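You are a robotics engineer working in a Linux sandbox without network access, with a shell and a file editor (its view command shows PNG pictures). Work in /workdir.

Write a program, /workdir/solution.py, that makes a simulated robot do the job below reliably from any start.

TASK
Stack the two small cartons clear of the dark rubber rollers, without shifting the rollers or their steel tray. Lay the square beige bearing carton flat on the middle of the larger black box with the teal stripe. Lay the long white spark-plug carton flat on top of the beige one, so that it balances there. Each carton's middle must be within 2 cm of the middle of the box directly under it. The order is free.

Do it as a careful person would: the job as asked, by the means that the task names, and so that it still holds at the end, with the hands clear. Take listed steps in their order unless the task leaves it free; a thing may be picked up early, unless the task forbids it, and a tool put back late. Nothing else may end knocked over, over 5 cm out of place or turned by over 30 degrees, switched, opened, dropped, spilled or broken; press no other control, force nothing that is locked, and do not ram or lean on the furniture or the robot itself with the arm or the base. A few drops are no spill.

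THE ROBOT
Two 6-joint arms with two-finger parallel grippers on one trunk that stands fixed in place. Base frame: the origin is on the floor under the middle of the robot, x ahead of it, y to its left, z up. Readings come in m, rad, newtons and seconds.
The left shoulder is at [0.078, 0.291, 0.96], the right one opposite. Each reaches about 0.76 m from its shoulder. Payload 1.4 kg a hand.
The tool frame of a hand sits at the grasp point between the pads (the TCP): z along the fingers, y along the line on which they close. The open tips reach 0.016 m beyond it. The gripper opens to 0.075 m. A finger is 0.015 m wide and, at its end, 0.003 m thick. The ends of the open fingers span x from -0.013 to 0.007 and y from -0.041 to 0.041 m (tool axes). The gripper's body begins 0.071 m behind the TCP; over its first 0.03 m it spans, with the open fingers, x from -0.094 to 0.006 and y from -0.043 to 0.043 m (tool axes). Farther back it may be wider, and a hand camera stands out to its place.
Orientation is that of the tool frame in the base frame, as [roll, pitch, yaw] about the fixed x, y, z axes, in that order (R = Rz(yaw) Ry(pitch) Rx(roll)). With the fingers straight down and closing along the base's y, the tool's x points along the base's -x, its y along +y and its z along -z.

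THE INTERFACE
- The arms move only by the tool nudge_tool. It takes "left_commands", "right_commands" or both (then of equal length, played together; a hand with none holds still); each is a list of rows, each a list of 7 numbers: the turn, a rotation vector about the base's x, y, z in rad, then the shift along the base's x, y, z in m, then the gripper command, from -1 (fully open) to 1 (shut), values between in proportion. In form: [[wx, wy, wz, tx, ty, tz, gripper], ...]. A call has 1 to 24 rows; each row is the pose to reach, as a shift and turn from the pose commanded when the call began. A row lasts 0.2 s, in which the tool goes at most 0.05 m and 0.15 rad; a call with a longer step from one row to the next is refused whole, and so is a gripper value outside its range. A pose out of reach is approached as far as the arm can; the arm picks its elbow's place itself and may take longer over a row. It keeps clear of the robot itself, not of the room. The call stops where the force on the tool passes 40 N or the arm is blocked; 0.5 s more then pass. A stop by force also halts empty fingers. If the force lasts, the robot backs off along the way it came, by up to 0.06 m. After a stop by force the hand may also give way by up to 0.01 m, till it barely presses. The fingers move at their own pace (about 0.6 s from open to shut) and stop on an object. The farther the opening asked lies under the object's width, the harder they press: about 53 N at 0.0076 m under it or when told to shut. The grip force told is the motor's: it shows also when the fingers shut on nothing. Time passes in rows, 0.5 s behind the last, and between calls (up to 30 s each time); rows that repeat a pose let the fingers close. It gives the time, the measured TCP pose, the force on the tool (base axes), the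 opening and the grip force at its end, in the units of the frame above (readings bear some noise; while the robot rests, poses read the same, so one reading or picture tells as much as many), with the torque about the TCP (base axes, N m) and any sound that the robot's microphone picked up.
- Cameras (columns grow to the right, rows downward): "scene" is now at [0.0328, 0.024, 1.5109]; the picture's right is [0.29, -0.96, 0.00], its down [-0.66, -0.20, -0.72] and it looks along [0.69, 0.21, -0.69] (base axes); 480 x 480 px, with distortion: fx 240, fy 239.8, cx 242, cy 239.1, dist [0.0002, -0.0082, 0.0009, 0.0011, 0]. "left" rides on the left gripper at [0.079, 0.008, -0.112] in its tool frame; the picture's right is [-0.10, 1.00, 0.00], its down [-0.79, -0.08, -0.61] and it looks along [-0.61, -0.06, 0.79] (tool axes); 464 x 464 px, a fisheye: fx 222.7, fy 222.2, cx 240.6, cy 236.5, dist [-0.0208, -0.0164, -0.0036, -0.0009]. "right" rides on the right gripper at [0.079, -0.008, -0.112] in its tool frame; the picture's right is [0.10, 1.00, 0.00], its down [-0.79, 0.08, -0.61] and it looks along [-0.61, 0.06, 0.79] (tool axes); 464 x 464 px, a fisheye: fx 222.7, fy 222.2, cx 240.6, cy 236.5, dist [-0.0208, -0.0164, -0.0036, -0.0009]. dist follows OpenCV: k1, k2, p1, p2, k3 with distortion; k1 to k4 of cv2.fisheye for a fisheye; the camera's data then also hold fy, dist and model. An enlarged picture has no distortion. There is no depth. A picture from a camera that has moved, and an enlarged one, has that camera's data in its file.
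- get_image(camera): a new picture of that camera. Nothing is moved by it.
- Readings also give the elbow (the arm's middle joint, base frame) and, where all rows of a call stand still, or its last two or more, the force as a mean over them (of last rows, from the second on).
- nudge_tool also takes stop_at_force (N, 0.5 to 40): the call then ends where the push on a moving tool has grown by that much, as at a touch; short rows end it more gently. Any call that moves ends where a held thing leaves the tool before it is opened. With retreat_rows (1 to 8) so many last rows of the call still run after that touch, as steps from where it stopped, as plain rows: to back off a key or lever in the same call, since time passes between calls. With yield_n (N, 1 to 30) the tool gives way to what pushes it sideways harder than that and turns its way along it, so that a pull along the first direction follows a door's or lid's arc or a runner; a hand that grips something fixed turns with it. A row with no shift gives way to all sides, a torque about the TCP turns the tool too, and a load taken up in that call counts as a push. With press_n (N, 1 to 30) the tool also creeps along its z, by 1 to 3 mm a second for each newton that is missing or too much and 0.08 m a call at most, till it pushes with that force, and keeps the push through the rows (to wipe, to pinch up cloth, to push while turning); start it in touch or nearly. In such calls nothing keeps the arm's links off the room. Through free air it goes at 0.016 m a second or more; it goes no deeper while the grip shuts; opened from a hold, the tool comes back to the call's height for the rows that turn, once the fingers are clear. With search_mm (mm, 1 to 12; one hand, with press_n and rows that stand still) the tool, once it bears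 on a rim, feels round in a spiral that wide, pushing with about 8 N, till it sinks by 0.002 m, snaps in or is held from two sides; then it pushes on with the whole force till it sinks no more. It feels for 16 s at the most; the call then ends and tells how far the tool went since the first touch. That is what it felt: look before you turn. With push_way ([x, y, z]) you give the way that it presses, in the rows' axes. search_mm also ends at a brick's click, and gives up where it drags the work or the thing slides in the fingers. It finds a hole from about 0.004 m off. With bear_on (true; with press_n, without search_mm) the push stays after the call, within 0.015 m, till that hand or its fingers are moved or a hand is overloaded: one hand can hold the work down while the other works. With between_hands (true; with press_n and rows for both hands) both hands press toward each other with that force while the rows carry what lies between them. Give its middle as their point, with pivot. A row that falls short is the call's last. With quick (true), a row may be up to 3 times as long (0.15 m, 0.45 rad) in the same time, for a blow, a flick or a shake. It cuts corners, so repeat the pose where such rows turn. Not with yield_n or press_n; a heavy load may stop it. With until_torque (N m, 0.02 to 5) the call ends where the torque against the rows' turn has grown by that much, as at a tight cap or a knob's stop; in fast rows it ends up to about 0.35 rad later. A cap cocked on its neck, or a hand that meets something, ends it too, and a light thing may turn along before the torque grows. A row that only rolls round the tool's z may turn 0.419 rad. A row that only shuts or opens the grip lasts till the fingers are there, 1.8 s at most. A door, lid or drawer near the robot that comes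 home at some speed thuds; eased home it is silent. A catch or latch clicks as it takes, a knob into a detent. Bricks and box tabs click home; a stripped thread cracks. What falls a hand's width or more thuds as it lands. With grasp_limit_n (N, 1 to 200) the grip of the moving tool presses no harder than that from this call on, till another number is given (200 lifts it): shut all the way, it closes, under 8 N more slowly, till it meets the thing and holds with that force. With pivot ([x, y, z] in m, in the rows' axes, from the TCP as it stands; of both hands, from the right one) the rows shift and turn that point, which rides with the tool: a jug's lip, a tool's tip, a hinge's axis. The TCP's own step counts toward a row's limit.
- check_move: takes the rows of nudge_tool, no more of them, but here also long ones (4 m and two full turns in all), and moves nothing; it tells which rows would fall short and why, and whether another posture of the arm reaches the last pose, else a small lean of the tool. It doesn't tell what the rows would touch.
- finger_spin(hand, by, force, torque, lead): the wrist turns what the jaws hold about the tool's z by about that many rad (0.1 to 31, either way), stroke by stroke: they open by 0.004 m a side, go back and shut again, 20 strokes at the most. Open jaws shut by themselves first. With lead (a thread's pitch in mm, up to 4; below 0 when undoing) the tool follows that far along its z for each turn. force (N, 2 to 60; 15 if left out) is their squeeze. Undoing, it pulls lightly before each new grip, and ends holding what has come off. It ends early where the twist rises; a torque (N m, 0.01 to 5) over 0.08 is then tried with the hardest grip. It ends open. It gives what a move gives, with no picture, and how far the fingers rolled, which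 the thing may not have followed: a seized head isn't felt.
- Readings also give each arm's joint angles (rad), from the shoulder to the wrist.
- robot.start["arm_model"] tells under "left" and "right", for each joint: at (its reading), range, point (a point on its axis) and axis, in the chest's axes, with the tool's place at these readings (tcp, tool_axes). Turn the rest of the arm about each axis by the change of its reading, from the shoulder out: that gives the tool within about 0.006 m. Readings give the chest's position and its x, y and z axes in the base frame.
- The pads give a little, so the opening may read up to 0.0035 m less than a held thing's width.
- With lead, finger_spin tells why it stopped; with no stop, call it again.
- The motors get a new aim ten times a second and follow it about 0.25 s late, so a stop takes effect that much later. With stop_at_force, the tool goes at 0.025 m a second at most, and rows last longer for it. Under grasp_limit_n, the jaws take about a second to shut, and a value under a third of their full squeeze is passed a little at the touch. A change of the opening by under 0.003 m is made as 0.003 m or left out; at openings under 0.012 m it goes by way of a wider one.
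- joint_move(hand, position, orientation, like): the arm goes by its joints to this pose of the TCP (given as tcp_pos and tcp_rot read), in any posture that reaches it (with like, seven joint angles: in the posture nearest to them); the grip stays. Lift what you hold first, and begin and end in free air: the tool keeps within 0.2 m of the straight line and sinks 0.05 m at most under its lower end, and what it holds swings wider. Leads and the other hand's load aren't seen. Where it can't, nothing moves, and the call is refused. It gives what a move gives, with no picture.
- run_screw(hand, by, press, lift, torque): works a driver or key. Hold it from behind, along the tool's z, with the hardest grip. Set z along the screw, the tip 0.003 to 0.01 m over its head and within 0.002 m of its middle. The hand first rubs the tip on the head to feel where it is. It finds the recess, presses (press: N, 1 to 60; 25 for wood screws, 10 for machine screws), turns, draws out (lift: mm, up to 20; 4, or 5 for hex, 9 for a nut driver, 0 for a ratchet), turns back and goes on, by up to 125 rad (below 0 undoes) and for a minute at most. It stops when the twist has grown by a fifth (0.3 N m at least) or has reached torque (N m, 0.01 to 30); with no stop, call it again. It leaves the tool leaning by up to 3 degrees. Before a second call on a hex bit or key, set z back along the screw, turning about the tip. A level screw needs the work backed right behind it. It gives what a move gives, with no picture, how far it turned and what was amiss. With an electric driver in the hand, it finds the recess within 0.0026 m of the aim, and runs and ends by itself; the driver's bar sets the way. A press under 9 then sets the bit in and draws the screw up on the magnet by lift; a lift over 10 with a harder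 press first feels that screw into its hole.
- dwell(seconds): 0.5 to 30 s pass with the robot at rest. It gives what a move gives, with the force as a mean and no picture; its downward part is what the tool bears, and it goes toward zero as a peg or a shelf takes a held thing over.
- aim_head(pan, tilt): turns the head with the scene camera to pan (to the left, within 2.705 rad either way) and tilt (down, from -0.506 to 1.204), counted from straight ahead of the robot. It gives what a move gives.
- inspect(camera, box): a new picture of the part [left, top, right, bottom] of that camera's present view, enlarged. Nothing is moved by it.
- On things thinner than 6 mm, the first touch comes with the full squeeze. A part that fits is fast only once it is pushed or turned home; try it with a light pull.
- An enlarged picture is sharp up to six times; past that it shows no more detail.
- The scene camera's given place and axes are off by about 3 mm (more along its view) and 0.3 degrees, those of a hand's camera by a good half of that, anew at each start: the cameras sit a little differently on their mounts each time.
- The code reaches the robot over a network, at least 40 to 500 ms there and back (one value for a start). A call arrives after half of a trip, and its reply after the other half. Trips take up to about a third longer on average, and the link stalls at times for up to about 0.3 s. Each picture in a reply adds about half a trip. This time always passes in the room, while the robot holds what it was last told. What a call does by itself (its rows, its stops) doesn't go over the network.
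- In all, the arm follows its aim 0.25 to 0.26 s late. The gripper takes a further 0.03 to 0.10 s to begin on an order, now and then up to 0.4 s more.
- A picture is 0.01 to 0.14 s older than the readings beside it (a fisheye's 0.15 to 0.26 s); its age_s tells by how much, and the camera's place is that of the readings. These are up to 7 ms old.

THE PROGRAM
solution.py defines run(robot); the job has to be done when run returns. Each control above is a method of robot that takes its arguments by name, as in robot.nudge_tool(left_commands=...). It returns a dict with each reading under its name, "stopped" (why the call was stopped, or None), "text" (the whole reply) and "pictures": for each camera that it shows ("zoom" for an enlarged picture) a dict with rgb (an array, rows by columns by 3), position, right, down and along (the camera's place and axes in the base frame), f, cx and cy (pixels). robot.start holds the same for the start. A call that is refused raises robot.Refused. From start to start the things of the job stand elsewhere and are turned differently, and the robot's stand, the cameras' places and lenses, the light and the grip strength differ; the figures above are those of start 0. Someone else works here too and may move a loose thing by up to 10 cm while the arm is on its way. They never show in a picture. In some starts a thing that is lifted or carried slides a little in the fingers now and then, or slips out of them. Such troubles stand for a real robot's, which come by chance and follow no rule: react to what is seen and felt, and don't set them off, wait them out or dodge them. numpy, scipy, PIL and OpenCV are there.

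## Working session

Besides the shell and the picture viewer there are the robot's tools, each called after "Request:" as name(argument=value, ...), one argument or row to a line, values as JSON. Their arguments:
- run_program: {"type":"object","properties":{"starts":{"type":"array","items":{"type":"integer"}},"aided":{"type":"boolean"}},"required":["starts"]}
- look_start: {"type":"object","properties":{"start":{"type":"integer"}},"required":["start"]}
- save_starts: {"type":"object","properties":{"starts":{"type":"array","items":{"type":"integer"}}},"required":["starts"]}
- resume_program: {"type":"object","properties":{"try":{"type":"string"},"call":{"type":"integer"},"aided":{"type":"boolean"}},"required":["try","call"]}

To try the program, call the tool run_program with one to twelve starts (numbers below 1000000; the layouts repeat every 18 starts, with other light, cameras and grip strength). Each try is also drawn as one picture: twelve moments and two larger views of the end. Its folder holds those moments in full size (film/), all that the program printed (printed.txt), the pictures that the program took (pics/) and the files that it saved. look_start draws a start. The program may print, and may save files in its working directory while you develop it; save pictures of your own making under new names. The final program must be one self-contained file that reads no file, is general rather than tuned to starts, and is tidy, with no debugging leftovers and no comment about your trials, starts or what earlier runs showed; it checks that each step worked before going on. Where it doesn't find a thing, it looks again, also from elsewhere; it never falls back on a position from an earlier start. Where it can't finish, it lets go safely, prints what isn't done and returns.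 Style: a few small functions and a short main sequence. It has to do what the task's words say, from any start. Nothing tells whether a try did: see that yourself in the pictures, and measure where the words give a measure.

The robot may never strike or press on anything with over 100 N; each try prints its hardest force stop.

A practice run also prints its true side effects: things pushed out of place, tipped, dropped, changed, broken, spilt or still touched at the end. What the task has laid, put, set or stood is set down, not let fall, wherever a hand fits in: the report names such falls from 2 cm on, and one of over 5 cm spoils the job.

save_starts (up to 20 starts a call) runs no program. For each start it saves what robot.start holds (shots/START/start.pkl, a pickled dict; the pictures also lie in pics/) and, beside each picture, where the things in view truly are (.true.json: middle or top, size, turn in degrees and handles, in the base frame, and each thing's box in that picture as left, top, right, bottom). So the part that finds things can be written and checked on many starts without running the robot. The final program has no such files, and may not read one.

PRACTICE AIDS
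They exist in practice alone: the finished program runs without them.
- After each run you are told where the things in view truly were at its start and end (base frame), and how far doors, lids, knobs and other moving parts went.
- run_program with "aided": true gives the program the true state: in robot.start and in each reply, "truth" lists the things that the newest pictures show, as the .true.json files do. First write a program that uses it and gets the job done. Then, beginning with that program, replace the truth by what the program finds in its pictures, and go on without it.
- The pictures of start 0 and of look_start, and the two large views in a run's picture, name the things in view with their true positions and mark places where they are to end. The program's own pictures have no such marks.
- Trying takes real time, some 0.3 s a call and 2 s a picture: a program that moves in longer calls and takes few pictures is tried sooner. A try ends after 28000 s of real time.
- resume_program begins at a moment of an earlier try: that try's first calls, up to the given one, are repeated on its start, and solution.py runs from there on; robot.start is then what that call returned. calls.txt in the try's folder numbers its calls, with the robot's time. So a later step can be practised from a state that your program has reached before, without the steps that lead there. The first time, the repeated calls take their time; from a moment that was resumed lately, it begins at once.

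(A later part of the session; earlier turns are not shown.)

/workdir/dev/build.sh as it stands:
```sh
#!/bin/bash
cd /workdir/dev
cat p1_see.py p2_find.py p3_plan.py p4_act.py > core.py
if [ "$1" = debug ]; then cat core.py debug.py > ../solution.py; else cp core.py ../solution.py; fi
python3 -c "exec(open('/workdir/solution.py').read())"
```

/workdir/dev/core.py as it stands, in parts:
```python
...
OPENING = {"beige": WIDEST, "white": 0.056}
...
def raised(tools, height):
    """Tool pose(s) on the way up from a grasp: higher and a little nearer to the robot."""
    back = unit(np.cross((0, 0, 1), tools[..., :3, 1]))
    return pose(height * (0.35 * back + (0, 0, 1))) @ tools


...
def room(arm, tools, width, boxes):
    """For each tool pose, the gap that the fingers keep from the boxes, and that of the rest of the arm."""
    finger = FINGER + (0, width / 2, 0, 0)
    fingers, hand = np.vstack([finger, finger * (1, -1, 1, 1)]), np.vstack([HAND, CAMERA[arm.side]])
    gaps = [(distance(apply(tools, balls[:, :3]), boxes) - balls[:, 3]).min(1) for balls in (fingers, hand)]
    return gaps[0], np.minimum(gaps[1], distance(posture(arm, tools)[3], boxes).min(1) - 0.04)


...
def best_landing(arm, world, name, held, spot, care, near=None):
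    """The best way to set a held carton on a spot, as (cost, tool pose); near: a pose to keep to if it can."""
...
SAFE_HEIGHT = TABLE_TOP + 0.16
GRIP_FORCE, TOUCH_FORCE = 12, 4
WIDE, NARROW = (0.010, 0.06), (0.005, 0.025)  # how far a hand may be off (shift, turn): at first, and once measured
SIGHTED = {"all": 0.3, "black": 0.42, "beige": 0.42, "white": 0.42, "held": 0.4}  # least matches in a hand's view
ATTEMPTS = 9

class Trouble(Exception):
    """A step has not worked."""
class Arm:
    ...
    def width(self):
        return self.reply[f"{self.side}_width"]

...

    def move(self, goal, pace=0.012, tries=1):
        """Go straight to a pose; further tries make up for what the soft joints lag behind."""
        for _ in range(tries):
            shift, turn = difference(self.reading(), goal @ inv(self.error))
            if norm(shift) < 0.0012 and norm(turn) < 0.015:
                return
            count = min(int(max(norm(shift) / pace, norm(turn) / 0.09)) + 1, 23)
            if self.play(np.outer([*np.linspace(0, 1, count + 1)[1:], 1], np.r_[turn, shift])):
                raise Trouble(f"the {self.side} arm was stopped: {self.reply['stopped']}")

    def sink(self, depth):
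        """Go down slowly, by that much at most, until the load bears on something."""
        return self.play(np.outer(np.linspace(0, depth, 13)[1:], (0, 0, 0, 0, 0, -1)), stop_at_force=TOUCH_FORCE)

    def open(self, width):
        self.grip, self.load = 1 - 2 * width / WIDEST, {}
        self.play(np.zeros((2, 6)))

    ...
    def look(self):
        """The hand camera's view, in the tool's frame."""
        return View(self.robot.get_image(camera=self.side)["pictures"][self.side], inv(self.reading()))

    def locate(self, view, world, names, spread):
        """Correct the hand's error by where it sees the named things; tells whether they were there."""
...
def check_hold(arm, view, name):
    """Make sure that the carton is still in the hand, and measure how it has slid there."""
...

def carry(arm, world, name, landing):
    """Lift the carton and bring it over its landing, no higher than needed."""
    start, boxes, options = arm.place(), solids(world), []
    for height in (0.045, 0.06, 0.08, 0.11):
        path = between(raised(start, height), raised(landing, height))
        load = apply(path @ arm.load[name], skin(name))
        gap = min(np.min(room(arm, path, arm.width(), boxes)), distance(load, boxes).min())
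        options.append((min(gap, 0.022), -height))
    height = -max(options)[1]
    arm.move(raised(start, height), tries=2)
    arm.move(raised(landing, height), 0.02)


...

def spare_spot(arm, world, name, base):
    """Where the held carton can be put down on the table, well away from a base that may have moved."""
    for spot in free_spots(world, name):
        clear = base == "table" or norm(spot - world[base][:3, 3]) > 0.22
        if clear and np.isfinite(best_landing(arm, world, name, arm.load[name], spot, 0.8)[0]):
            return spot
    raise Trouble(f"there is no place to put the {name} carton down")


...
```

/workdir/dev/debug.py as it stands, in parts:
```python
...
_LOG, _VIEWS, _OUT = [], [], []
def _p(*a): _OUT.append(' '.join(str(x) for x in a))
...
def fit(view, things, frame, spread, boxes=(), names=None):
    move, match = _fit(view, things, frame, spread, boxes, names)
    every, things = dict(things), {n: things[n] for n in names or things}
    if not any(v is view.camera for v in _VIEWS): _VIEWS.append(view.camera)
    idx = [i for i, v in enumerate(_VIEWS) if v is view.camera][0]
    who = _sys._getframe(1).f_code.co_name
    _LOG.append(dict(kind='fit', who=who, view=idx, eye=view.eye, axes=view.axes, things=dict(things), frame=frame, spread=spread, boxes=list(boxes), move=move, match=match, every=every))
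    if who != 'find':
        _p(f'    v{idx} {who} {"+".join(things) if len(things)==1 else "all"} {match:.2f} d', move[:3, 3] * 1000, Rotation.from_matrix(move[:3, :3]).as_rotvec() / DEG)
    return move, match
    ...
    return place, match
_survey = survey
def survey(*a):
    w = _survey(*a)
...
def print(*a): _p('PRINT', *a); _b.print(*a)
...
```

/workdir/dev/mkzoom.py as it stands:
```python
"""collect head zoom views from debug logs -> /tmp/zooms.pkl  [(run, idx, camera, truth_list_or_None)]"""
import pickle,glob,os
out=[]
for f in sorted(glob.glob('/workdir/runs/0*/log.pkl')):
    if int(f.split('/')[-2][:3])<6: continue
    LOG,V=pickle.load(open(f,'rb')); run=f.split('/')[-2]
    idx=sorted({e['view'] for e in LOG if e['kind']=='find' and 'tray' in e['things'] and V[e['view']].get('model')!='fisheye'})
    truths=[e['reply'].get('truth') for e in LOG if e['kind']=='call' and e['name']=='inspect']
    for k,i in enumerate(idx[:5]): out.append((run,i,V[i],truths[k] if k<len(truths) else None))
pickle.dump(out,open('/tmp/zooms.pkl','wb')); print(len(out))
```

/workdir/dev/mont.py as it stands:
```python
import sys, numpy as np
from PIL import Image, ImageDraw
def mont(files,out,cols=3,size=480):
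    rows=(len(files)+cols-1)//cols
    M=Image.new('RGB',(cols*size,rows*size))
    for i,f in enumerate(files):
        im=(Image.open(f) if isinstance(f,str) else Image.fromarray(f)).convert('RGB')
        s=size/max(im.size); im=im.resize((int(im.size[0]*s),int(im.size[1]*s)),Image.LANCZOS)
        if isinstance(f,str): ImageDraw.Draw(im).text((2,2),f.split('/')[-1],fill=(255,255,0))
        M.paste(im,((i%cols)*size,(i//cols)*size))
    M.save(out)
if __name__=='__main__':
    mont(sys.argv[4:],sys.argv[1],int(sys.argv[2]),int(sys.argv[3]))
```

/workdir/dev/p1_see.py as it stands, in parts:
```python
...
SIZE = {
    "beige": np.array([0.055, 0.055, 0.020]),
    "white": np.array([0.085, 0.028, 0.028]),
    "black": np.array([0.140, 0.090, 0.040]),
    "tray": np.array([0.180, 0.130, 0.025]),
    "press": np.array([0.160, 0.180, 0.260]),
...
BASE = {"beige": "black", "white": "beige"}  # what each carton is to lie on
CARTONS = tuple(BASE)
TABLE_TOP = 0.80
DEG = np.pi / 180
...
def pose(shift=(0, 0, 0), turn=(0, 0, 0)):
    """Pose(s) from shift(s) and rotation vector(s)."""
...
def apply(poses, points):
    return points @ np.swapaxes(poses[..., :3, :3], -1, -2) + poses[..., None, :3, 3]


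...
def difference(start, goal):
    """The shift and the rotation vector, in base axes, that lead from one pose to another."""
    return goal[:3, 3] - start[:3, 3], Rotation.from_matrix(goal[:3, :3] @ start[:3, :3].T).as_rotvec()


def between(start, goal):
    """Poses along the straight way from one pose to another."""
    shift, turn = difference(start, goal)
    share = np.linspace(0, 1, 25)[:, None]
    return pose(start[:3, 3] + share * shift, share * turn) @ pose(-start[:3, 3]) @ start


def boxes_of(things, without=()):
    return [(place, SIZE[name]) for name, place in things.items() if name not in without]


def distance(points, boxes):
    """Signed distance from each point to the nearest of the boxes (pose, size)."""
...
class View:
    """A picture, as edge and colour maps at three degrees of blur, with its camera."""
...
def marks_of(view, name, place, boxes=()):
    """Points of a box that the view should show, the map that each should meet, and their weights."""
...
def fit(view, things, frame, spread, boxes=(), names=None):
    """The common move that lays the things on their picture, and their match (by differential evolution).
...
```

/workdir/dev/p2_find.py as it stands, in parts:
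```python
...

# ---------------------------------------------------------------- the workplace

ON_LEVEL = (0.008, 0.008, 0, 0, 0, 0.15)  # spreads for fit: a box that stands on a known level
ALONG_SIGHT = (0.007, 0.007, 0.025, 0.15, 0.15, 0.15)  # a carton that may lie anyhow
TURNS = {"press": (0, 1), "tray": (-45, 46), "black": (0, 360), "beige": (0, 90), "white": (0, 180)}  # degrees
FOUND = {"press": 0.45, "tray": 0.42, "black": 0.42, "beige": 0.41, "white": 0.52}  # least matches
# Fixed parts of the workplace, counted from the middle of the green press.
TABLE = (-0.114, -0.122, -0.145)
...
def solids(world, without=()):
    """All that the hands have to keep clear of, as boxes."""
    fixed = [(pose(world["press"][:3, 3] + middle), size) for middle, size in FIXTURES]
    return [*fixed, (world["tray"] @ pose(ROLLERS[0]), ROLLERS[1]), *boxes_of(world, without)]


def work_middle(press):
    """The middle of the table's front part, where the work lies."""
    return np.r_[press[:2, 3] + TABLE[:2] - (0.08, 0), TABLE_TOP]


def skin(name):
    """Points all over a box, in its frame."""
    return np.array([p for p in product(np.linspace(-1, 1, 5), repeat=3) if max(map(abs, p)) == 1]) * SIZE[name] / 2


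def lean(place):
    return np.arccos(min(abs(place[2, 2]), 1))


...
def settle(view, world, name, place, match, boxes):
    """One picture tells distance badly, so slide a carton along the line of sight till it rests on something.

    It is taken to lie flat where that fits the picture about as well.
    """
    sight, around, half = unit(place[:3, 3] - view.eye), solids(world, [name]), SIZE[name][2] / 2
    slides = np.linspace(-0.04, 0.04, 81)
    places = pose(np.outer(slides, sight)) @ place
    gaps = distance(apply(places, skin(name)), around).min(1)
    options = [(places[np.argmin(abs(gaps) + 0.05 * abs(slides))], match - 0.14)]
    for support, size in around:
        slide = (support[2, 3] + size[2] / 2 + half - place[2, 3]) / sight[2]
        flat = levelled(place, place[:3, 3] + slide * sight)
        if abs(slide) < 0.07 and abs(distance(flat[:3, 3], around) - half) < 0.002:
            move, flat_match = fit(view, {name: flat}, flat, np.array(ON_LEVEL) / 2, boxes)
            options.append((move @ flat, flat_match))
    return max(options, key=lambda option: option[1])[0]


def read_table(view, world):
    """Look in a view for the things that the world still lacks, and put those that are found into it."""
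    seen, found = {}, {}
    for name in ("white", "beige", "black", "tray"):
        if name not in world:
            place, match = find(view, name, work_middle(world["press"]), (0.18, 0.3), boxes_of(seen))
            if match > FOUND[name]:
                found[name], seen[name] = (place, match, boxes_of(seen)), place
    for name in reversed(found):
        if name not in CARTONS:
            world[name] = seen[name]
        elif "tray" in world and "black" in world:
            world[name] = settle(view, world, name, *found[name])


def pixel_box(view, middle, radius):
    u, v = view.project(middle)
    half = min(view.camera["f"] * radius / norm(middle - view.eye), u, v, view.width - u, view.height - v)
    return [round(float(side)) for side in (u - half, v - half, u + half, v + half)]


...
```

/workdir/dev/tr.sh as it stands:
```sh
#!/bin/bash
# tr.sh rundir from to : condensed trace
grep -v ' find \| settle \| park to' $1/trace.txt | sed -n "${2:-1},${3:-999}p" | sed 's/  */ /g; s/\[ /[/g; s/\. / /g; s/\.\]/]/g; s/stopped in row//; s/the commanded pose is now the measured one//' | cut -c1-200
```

```bash
cd /workdir; dev/tr.sh runs/007_start60 | grep -B7 -A3 "STOPPED.*left the tool" | cut -c1-160; ls runs/008_start47/pics | head -30; cd dev; python3 mont.py /tmp/m.png 4 360 $(ls ../runs/008_start47/pics/*right.png | sed -n '1p;7p;8p;9p')
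```

```text
 192s #114 r pick to [647 -99.8 849.6] hd -2 tl 42 x3 off [-0.9 0 -2.1] 0.4 w 56.2 F [-6.4 -3.8 -0.8]
 truth beari [753 -67 824] 4/36 brake [626 66 820] -91/0 spark [632 -93 850] -1/0
 v30 locate white 0.71 d [6 2.3 -1.7] [-0.2 0 -0.5]
 197s #118 r pick to [655.8 -100.1 824.6] hd -2 tl 42 x3 off [-0.2 -0.3 -2.7] 0.4 w 56.2 F [-6.6 -3.1 -0.6]
 truth beari [753 -67 824] 4/36 brake [626 66 820] -91/0 spark [632 -93 850] -1/0
 v31 locate white 0.64 d [0.4 -0.1 -1 ] [0.9 -1.3 0.1]
 shut 0.0277 9.2
 STOPPED  7 (right hand): the held thing left the tool; 
 204s #121 r carry to [635.8 -99.9 881.5] hd -1 tl 40 x1 off [0.6 0.1 -15.1] 0.9 w 7.8 F [-8.3 -3 -2.1]
PRINT Looking again: the right arm was stopped:  7 (right hand): the held thing left the tool; .
WORLD press [854.9 35.4 930 ] 0 tray [708.8 45.3 812.5] 0 black [621.2 61.8 820 ] 0 beige [739.9 -71.1 827 ] 43 white [650 -102.1 814 ] 0
--
 236s #138 r pick to [636.6 -101.8 849.6] hd -1 tl 42 x3 off [0.2 -0.2 -2 ] 0.2 w 56.2 F [6.4 2.4 -0.9]
 truth beari [753 -67 824] 4/36 brake [626 66 820] -91/0 spark [621 -94 850] -1/0
 v36 locate white 0.71 d [-1.3 0.9 -0.3] [-0.2 -0.5 0 ]
 240s #142 r pick to [645.4 -102 824.6] hd -1 tl 42 x3 off [1.7 0.2 0.3] 0.3 w 56.2 F [-5.4 -3 -0.5]
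 truth beari [753 -67 824] 4/36 brake [626 66 820] -91/0 spark [621 -94 850] -1/0
 v37 locate white 0.61 d [0.5 -0.4 1.4] [0.4 -0.5 0.2]
 shut 0.0273 12.3
 STOPPED  5 (right hand): the held thing left the tool; 
 247s #145 r carry to [632.1 -100.9 872.6] hd -1 tl 42 x1 off [0.8 -2.9 -12.1] 1.0 w 10.9 F [-5.7 -2.4 -1.4]
PRINT Looking again: the right arm was stopped:  5 (right hand): the held thing left the tool; .
WORLD press [855.8 36.6 930 ] 0 tray [708.4 45.3 812.5] 0 black [621.1 61.6 820 ] 0 beige [739.6 -71 827.1] 43 white [637.6 -106.4 814 ] 0
114_right.json
114_right.png
116_right.json
116_right.png
118_right.json
118_right.png
120_right.json
120_right.png
122_right.json
122_right.png
124_right.json
124_right.png
126_right.json
126_right.png
129_right.json
129_right.png
131_right.json
131_right.png
```

View /tmp/m.png

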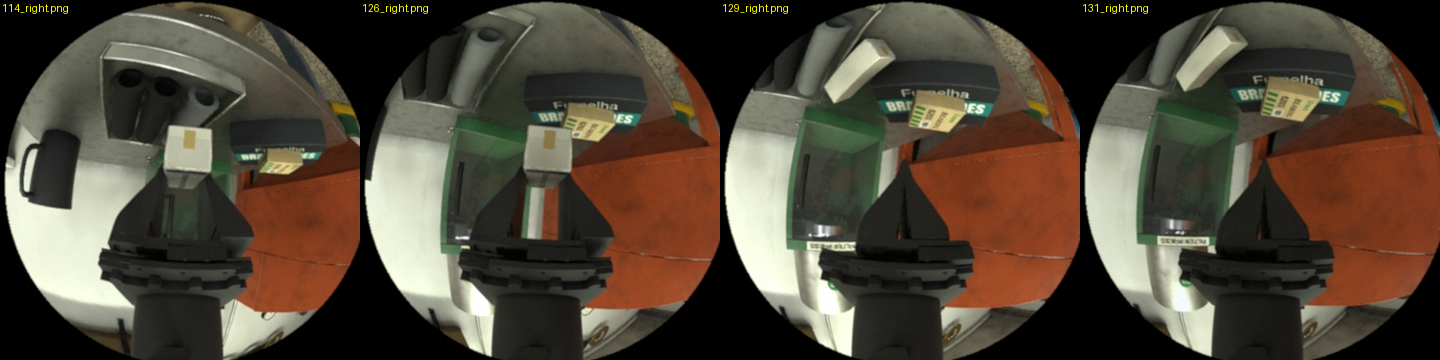

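```bash
cd /workdir/dev; python3 - <<'E'
s=open('p1_see.py').read()
s=s.replace('''def between(start, goal):
    """Poses along the straight way from one pose to another."""
    shift, turn = difference(start, goal)
    share = np.linspace(0, 1, 25)[:, None]
''','''def between(start, goal, pace):
    """Poses along the straight way from one pose to another, no farther apart than the pace."""
    shift, turn = difference(start, goal)
    share = np.linspace(0, 1, int(max(norm(shift), 0.1 * norm(turn)) / pace) + 2)[:, None]
''')
open('p1_see.py','w').write(s)

s=open('p2_find.py').read()
i=s.index('# ---------------------------------------------------------------- the workplace')
s='''

def best_fit(view, name, guesses, spread, boxes=()):
    """The best fit of a box from several first guesses, as (pose, match)."""
    found = []
    for place in guesses:
        frame = pose(place[:3, 3])
        if spread is ALONG_SIGHT:
            frame[:3, :3] = view.axes
        move, match = fit(view, {name: place}, frame, spread, boxes)
        found.append((move @ place, match))
    return max(found, key=lambda one: one[1])


def scan(view, name, places, steps):
    """Shift each of the poses over a small level grid; gives the five that meet the picture best."""
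    grid = pose(0.008 * np.array(list(product(range(-steps, steps + 1), range(-steps, steps + 1), [0]))))
    scores = np.array([view.match(0, marks_of(view, name, place), grid) for place in places])
    return [grid[scores[i].argmax()] @ places[i] for i in np.argsort(-scores.max(1))[:5]]


def turned(name, middle):
    return [pose(middle, (0, 0, turn * DEG)) for turn in range(*TURNS[name], 15)]


def find(view, name, middle, reach, boxes=()):
    """Search the table round the middle for a box; gives its pose and match. A carton may lie anyhow."""
    height = TABLE_TOP + (0.04 if name in CARTONS else SIZE[name][2] / 2)
    xs, ys = (np.arange(0.06 - r, r, 0.12) + m for m, r in zip(middle, reach))
    guesses = scan(view, name, [place for spot in product(xs, ys, [height]) for place in turned(name, spot)], 7)
    if name not in CARTONS:
        return best_fit(view, name, guesses, ON_LEVEL, boxes)
    tumbled = pose(guesses[0][:3, 3], Rotation.random(500, 0).as_rotvec())
    place, match = best_fit(view, name, guesses + scan(view, name, tumbled, 3), ALONG_SIGHT, boxes)
    alike = place @ pose(turn=np.outer(range(0, 360, 90 if name == "white" else 180), (DEG, 0, 0)))
    return alike[alike[:, 2, 2].argmax()], match


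'''+s[i:]
s=s.replace('''            move, flat_match = fit(view, {name: flat}, flat, np.array(ON_LEVEL) / 2, boxes)
            options.append((move @ flat, flat_match))
''','''            options.append(best_fit(view, name, [flat], ON_LEVEL, boxes))
''').replace("match - 0.14)]","match - FLAT_BONUS)]")
i=s.index('def read_table'); j=s.index('def pixel_box')
s=s[:i]+'''def stack_in(view, black, loose):
    """The cartons as a stack on the black box, if that fits the view about as well as their loose fits; or {}."""
    stack = {}
    for name, rise in (("white", 0.054), ("beige", 0.03)):
        stack[name], match = best_fit(view, name, turned(name, black[:3, 3] + (0, 0, rise)), ON_LEVEL, boxes_of(stack))
        if match < max(loose[name][1] - FLAT_BONUS, FOUND[name] - 0.05):
            return {}
    return stack


def read_table(view, world):
    """Look in a view for the things that the world still lacks, and put those that are found into it."""
    seen, fits = {}, {}
    for name in ("white", "beige", "black", "tray"):
        if name not in world:
            boxes = boxes_of(seen, ["black"])
            fits[name] = (*find(view, name, work_middle(world["press"]), (0.18, 0.3), boxes), boxes)
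            if fits[name][1] > FOUND[name]:
                seen[name] = fits[name][0]
    world.update({name: seen[name] for name in seen if name not in CARTONS})
    if "tray" in world and "black" in world:
        if "white" in fits and "beige" in fits:
            world.update(stack_in(view, world["black"], fits))
        for name in CARTONS:
            if name in seen and name not in world:
                world[name] = settle(view, world, name, *fits[name])


'''+s[j:]
s=s.replace('''FOUND = {"press": 0.45, "tray": 0.42, "black": 0.42, "beige": 0.41, "white": 0.52}  # least matches
''','''FOUND = {"press": 0.45, "tray": 0.42, "black": 0.42, "beige": 0.44, "white": 0.56}  # least matches
FLAT_BONUS = 0.12  # a carton is taken to lie flat unless a leaning one matches better by this much
''')
open('p2_find.py','w').write(s)

s=open('p4_act.py').read()
i=s.index('def carry'); j=s.index('def spare_spot')
s=s[:i]+'''def watch(arm, world, name, base=None):
    """Take a look on the way: at the carton in the hand, at the table and, if one is named, at the base."""
    view = arm.look()
    check_hold(arm, view, name)
    arm.locate(view, world, list(world), NARROW)
    if base in BASE.values() and not arm.locate(view, world, [base], NARROW):
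        raise Trouble(f"the {base} box is not where it was")


def least_lift(arm, world, name, path):
    """How far a path has to be raised for the hand and its load to pass clear of everything."""
    boxes, options = solids(world), []
    for height in np.arange(0.016, 0.12, 0.005):
        tools = raised(path, height)
        load = apply(tools @ arm.load[name], skin(name))
        gap = min(np.min(room(arm, tools, arm.width(), boxes)), distance(load, boxes).min())
        options.append((min(gap, CARRY_GAP), -height))
    return -max(options)[1]


def carry(arm, world, name, landing):
    """Bring the carton over its landing in short stages, each as low as is safe."""
    stages, height = between(arm.place(), landing, 0.055), 0
    for here, there in zip(stages, stages[1:]):
        before, height = height, least_lift(arm, world, name, between(here, there, 0.01))
        if height > before:
            arm.move(raised(here, height), tries=3, within=0.003)
        watch(arm, world, name)
        arm.move(raised(there, height), tries=2, within=0.004)


def lay(arm, world, name, base, spot):
    """Set the held carton down on a spot of a box or of the table, and take the hand away."""
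    def landing_for(care, near=None):
        cost, landing = best_landing(arm, world, name, arm.load[name], spot, care, near)
        if np.isinf(cost):
            raise Trouble(f"the {arm.side} arm has no room to lay the {name} carton")
        return landing

    landing = landing_for(0.5)
    carry(arm, world, name, landing)
    for height in (0.016, 0.006):
        watch(arm, world, name, base)
        landing = landing_for(0, landing)
        arm.move(pose((0, 0, height)) @ landing, tries=2)
    arm.sink(0.02)
    arm.open(OPENING[name])
    arm.move(raised(arm.place(), 0.05))


'''+s[j:]
s=s.replace('''    def move(self, goal, pace=0.012, tries=1):''','''    def move(self, goal, pace=0.012, tries=1, within=0.0012):''')
s=s.replace('''if norm(shift) < 0.0012 and norm(turn) < 0.015:''','''if norm(shift) < within and norm(turn) < 12 * within:''')
s=s.replace('''GRIP_FORCE, TOUCH''','''CARRY_GAP = 0.015
GRIP_FORCE, TOUCH''').replace("ATTEMPTS = 9","ATTEMPTS = 10")
open('p4_act.py','w').write(s)
s=open('debug.py').read()
s=s.replace("who = _sys._getframe(1).f_code.co_name\n","who = _sys._getframe(1).f_code.co_name\n    if who == 'best_fit': who = _sys._getframe(2).f_code.co_name\n    if who == 'stack_in': who = 'find'\n")
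s=s.replace("_survey = survey\n","""_stack = stack_in
def stack_in(view, black, loose):
    n = len(_LOG); r = _stack(view, black, loose)
    _p('    stack', bool(r), *[f"{k} {max([e['match'] for e in _LOG[n:] if k in e['things']], default=0):.2f}/{loose[k][1]:.2f}" for k in CARTONS])
    return r
_survey = survey
""")
open('debug.py','w').write(s)
E
./build.sh debug; cat > t_zoom.py <<'E'
import pickle,cv2,numpy as np,sys,time
sys.path.insert(0,'/workdir/dev')
from core import *
import core
np.set_printoptions(precision=0,suppress=True,linewidth=200)
Z=pickle.load(open('/tmp/zooms.pkl','rb'))
_b=core.best_fit; R={}
def bf(view,name,*a,**k):
    r=_b(view,name,*a,**k); R[(sys._getframe(1).f_code.co_name[:2],name[:2])]=r[1]; return r
core.best_fit=bf
for run,i,c,t in Z:
    if len(sys.argv)>1 and not any(a in run for a in sys.argv[1:]): continue
    R.clear(); t0=time.time(); v=View(c); press,m=find(v,'press',(.83,.08),(.12,.12)); w={"press": press, "table": pose(press[:3, 3] + TABLE)}
    read_table(v,w); T={x['name'][:5]:x for x in t}; s=''
    for n,k in (('beige','beari'),('white','spark'),('black','brake')):
        if n in w and k in T: s+=f" {n[:2]} {(w[n][:3,3]-T[k]['centre'])*1000} {lean(w[n])/DEG:.0f}/{T[k]['tilt']}"
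        else: s+=f" {n[:2]} {'found' if n in w else 'MISSING'}"
    print(run[4:],i,s,' '.join(f'{a}{b}{m:.2f}'.replace('0.','.') for (a,b),m in R.items() if b!='pr'),f'{time.time()-t0:.0f}s')
E
python3 t_zoom.py
```

```text
start0 1  be [ 6.  0. -1.] 19/20 wh [ 4. -0.  0.] 0/0 bl [ 2. -0.  0.] 0/0 fiwh.86 fibe.71 fibl.69 fitr.53 stwh.35 sebe.52 sewh.82 4s
start0 11  be [ 1. -0.  0.] 0/0 wh [ 4. -0.  0.] 0/0 bl [ 2. -0.  0.] 0/0 fiwh.86 fibe.58 fibl.61 fitr.54 stwh.27 sebe.57 sewh.82 4s
start0 20  be [  8.  11. -30.] 46/0 wh [ 20.   5. -20.] 0/0 bl [ 2. -0.  0.] 0/0 fiwh.70 fibe.57 fibl.57 fitr.57 stwh.67 stbe.45 sebe.23 sewh.64 4s
start0 28  be [1. 0. 0.] 0/0 wh [ 5. -0.  0.] 0/0 bl [ 2. -0.  0.] 0/0 fiwh.73 fibe.58 fibl.61 fitr.57 stwh.27 sebe.57 sewh.69 4s
start0 32  be [1. 0. 0.] 0/0 wh [ 5. -0.  0.] 0/0 bl [ 2. -0.  0.] 0/0 fiwh.73 fibe.58 fibl.60 fitr.57 stwh.27 sebe.57 sewh.69 4s
start1 1  be [-21.  -1.  10.] 48/20 wh [ 3. -1.  0.] 0/0 bl [ 4. -1.  0.] 0/0 fiwh.86 fibe.75 fibl.67 fitr.50 stwh.37 sebe.53 sewh.82 4s
start1 10  be [ 4. -1.  0.] 0/0 wh [ 4. -1.  0.] 0/0 bl [ 4. -1.  0.] 0/0 fiwh.86 fibe.58 fibl.60 fitr.56 stwh.24 sebe.57 sewh.82 4s
start1 19  be [ 4. -2.  0.] 0/0 wh [ 5. -1.  0.] 0/0 bl [ 4. -1.  0.] 0/0 fiwh.66 fibe.46 fibl.61 fitr.63 stwh.65 stbe.45 4s
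start2 1  be [-18.  -3.   9.] 47/20 wh [ 5. -3.  0.] 0/0 bl [ 6. -2.  0.] 0/0 fiwh.81 fibe.71 fibl.68 fitr.54 stwh.33 sebe.51 sewh.72 4s
start2 12  be [ 6. -2.  0.] 0/0 wh [ 5. -3.  0.] 0/0 bl [ 6. -2.  0.] 0/0 fiwh.81 fibe.58 fibl.54 fitr.56 stwh.22 sebe.56 sewh.72 4s
start2 21  be [ 6. -2.  0.] 0/0 wh [ 6. -2.  0.] 0/0 bl [ 6. -2.  0.] 0/0 fiwh.71 fibe.40 fibl.54 fitr.58 stwh.65 stbe.44 4s
start2 31  be [ 16.  11. -21.] 69/0 wh [ 5. -2.  0.] 0/0 bl [ 6. -2.  0.] 0/0 fiwh.72 fibe.58 fibl.56 fitr.58 stwh.21 sebe.33 sewh.70 4s
start2 40  be [20.  8. 19.] 83/0 wh [12.  1. -8.] 4/0 bl [ 6. -2.  0.] 0/0 fiwh.78 fibe.61 fibl.58 fitr.58 stwh.66 stbe.43 sebe.25 sewh.57 4s
start22 1  be [ 6.  1. -1.] 19/20 wh [3. 1. 0.] 0/0 bl [4. 3. 0.] 0/0 fiwh.87 fibe.71 fibl.68 fitr.56 stwh.34 sebe.49 sewh.82 4s
start22 11  be [4. 3. 0.] 0/0 wh [3. 1. 0.] 0/0 bl [4. 3. 0.] 0/0 fiwh.87 fibe.58 fibl.61 fitr.56 stwh.23 sebe.58 sewh.82 4s
start22 20  be [4. 3. 0.] 0/0 wh [5. 3. 0.] 0/0 bl [4. 3. 0.] 0/0 fiwh.66 fibe.49 fibl.61 fitr.63 stwh.65 stbe.49 4s
start3 1  be [-19.  -2.  10.] 45/20 wh [ 6. -3.  0.] 0/0 bl [ 6. -1.  0.] 0/0 fiwh.82 fibe.76 fibl.69 fitr.53 stwh.46 sebe.52 sewh.75 4s
start3 12  be [ 7. -3. -0.] 20/20 wh [ 5. -3.  0.] 0/0 bl [ 6. -1.  0.] 0/0 fiwh.70 fibe.75 fibl.69 fitr.57 stwh.47 sebe.50 sewh.67 4s
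start3 21  be [ 6. -1.  0.] 0/0 wh [ 5. -3.  0.] 0/0 bl [ 5. -1.  0.] 0/0 fiwh.69 fibe.64 fibl.55 fitr.59 stwh.25 sebe.58 sewh.67 4s
start3 30  be [ 20.  20. -25.] 81/0 wh [ 5. -1.  1.] 2/0 bl [ 6. -1.  0.] 0/0 fiwh.69 fibe.65 fibl.61 fitr.59 stwh.68 stbe.53 sebe.53 4s
start47 1  be [-21.   1.   7.] 48/20 wh [1. 2. 0.] 0/0 bl [0. 2. 0.] 0/0 fiwh.81 fibe.72 fibl.68 fitr.51 stwh.38 sebe.51 sewh.71 4s
start47 12  be [-1.  2.  0.] 0/0 wh [1. 2. 0.] 0/0 bl [-0.  3.  0.] 0/0 fiwh.76 fibe.62 fibl.53 fitr.52 stwh.23 sebe.54 sewh.71 4s
start47 18  be [-1.  2.  0.] 0/0 wh [1. 2. 0.] 0/0 bl [-0.  3.  0.] 0/0 fiwh.73 fibe.61 fibl.53 fitr.56 stwh.23 sebe.54 sewh.71 4s
start47 24  be [-1.  2.  0.] 0/0 wh MISSING bl [-0.  3.  0.] 0/0 fiwh.43 fibe.62 fibl.53 fitr.58 stwh.23 sebe.54 4s
start47 26  be [-1.  2.  0.] 0/0 wh MISSING bl [-1.  2.  0.] 0/0 fiwh.48 fibe.63 fibl.55 fitr.56 stwh.24 sebe.57 4s
start60 1  be [-4. -3. -1.] 21/20 wh [-4. -2.  0.] 0/0 bl [-5. -4.  0.] 0/0 fiwh.82 fibe.73 fibl.60 fitr.50 stwh.42 sebe.52 sewh.70 4s
start60 7  be [-22.  -3.   6.] 44/27 wh [-4. -2.  0.] 0/0 bl [-5. -4.  0.] 0/0 fiwh.84 fibe.73 fibl.59 fitr.49 stwh.41 sebe.46 sewh.76 4s
start60 14  be [-6. -3.  1.] 30/28 wh [-5. -2.  0.] 0/0 bl [-5. -4.  0.] 0/0 fiwh.85 fibe.69 fibl.60 fitr.49 stwh.42 sebe.41 sewh.79 4s
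start60 21  be [-27.  -3.  12.] 43/30 wh [-5. -3.  0.] 0/0 bl [-5. -4.  0.] 0/0 fiwh.85 fibe.69 fibl.60 fitr.47 stwh.42 sebe.28 sewh.77 4s
start60 27  be [-22.  -3.  12.] 43/36 wh [-5. -2.  0.] 0/0 bl [-5. -4.  0.] 0/0 fiwh.83 fibe.77 fibl.60 fitr.48 stwh.42 sebe.37 sewh.72 4s
```

```bash
cd /workdir/dev; python3 - <<'E'
s=open('p2_find.py').read()
i=s.index('    if name not in CARTONS:\n        return best_fit'); j=s.index('# ---------------------------------------------------------------- the workplace')
s=s[:i]+'''    return best_fit(view, name, guesses, ALONG_SIGHT if name in CARTONS else ON_LEVEL, boxes)


'''+s[j:]
s=s.replace(" A carton may lie anyhow.","")
s=s.replace('''        if match < max(loose[name][1] - FLAT_BONUS, FOUND[name] - 0.05):
            return {}''','''        if match < (max(loose - FLAT_BONUS, FOUND[name]) if name == "white" else FOUND["beige under white"]):
            return {}''').replace('stack_in(view, world["black"], fits)','stack_in(view, world["black"], fits["white"][1])')
s=s.replace('"white": 0.56}  # least matches','"white": 0.56, "beige under white": 0.37}')
s=s.replace("about as well as their loose fits","about as well as the white's loose fit")
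open('p2_find.py','w').write(s)
s=open('debug.py').read()
s=s.replace("/{loose[k][1]:.2f}\" for k in CARTONS])","\" for k in CARTONS], f'loose {loose:.2f}')")
open('debug.py','w').write(s)
E
./build.sh debug; python3 t_zoom.py | cut -c1-150 | grep -v "0/0 wh.* 0/0 bl.*stwh.[23]"
cat > summ.py <<'E'
"""summ.py runprefix : one line per run from log.pkl"""
import pickle,glob,sys,numpy as np,re
for d in sorted(glob.glob(f'/workdir/runs/{sys.argv[1]}_*')):
    LOG,V=pickle.load(open(d+'/log.pkl','rb')); T=open(d+'/trace.txt').read()
    first,last={},{}
    for e in LOG:
        if e['kind']=='call':
            for t in e['reply'].get('truth') or []:
                k=t['name'][:5]
                if k=='handl':
                    ks=[q for q in first if q.startswith('handl') and abs(first[q][1]-t['centre'][1])<.015]; k=ks[0] if ks else f'handl{len(first)}'
                first.setdefault(k,np.array(t['centre'])); last[k]=np.array(t['centre'])
    mv={k:round(1000*np.linalg.norm(last[k]-first[k])) for k in first if k[:5] in('handl','steel','brake')}
    steps=re.findall(r"STEP \('(.)\w+', '(..)\w+'.*?\) (..)",T)
    print(d.split('_')[-1],' '.join(f'{a}:{b}>{c}' for a,b,c in steps),'| moved',{k:v for k,v in mv.items() if v>1},'| slips',T.count('STOPPED stopped in row') and len(re.findall(r'STOPPED.*left the tool',T)))
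E
```

```text
start0 1  be [ 6.  0. -1.] 19/20 wh [ 4. -0.  0.] 0/0 bl [ 2. -0.  0.] 0/0 fiwh.86 fibe.71 fibl.69 fitr.53 stwh.35 sebe.52 sewh.82 4s
start0 20  be [ 3. -0.  0.] 0/0 wh [ 2. -1.  0.] 0/0 bl [ 2. -0.  0.] 0/0 fiwh.70 fibe.52 fibl.57 fitr.57 stwh.67 stbe.45 4s
start1 1  be [ 8. -1. -3.] 19/20 wh [ 4. -1.  0.] 0/0 bl [ 4. -1.  0.] 0/0 fiwh.87 fibe.71 fibl.68 fitr.52 stwh.37 sebe.51 sewh.82 4s
start1 19  be [ 4. -2.  0.] 0/0 wh [ 5. -1.  0.] 0/0 bl [ 4. -1.  0.] 0/0 fiwh.66 fibe.46 fibl.61 fitr.63 stwh.65 stbe.45 4s
start2 1  be [ 7. -4. -1.] 21/20 wh [ 5. -3.  0.] 0/0 bl [ 6. -2.  0.] 0/0 fiwh.81 fibe.70 fibl.68 fitr.57 stwh.34 sebe.51 sewh.72 3s
start2 21  be [ 6. -2.  0.] 0/0 wh [ 6. -2.  0.] 0/0 bl [ 6. -2.  0.] 0/0 fiwh.63 fibe.41 fibl.56 fitr.58 stwh.65 stbe.44 4s
start2 40  be [ 6. -2.  0.] 0/0 wh [ 5. -2.  0.] 0/0 bl [ 6. -2.  0.] 0/0 fiwh.78 fibe.42 fibl.58 fitr.58 stwh.66 stbe.43 4s
start22 1  be [ 6.  1. -1.] 19/20 wh [3. 1. 0.] 0/0 bl [4. 3. 0.] 0/0 fiwh.87 fibe.71 fibl.68 fitr.56 stwh.34 sebe.49 sewh.82 4s
start22 20  be [4. 3. 0.] 0/0 wh [5. 3. 0.] 0/0 bl [4. 3. 0.] 0/0 fiwh.66 fibe.49 fibl.62 fitr.63 stwh.65 stbe.49 4s
start3 1  be [ 8. -3. -1.] 21/20 wh [ 6. -3.  0.] 0/0 bl [ 6. -1.  0.] 0/0 fiwh.83 fibe.74 fibl.69 fitr.54 stwh.46 sebe.53 sewh.75 4s
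start3 12  be [ 7. -3. -0.] 20/20 wh [ 5. -3.  0.] 0/0 bl [ 6. -1.  0.] 0/0 fiwh.70 fibe.75 fibl.69 fitr.57 stwh.47 sebe.51 sewh.67 4s
start3 30  be [ 6. -1.  0.] 0/0 wh [ 5. -1.  0.] 0/0 bl [ 6. -1.  0.] 0/0 fiwh.69 fibe.57 fibl.63 fitr.59 stwh.68 stbe.53 4s
start47 1  be [ 2.  2. -1.] 19/20 wh [1. 2. 0.] 0/0 bl [0. 2. 0.] 0/0 fiwh.81 fibe.69 fibl.68 fitr.54 stwh.38 sebe.49 sewh.71 4s
start47 24  be [-1.  2.  0.] 0/0 wh MISSING bl [-0.  3.  0.] 0/0 fiwh.45 fibe.55 fibl.61 fitr.58 stwh.23 sebe.54 4s
start47 26  be [-1.  2.  0.] 0/0 wh MISSING bl [-1.  2.  0.] 0/0 fiwh.45 fibe.58 fibl.61 fitr.56 stwh.24 sebe.57 4s
start60 1  be [-7. -2.  2.] 21/20 wh [-4. -2.  0.] 0/0 bl [-5. -4.  0.] 0/0 fiwh.82 fibe.73 fibl.60 fitr.50 stwh.42 sebe.52 sewh.70 4s
start60 7  be [-22.  -3.   6.] 44/27 wh [-4. -2.  0.] 0/0 bl [-5. -4.  0.] 0/0 fiwh.84 fibe.73 fibl.59 fitr.49 stwh.41 sebe.46 sewh.76 4s
start60 14  be [-6. -3.  1.] 29/28 wh [-5. -2.  0.] 0/0 bl [-5. -4.  0.] 0/0 fiwh.85 fibe.69 fibl.60 fitr.49 stwh.45 sebe.41 sewh.79 4s
start60 21  be [-19.  -3.   5.] 43/30 wh [-5. -3.  0.] 0/0 bl [-5. -4.  0.] 0/0 fiwh.85 fibe.69 fibl.60 fitr.47 stwh.42 sebe.28 sewh.77 4s
start60 27  be [-21.  -4.  11.] 43/36 wh [-5. -2.  0.] 0/0 bl [-5. -4.  0.] 0/0 fiwh.83 fibe.76 fibl.60 fitr.50 stwh.42 sebe.38 sewh.72 4s
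```

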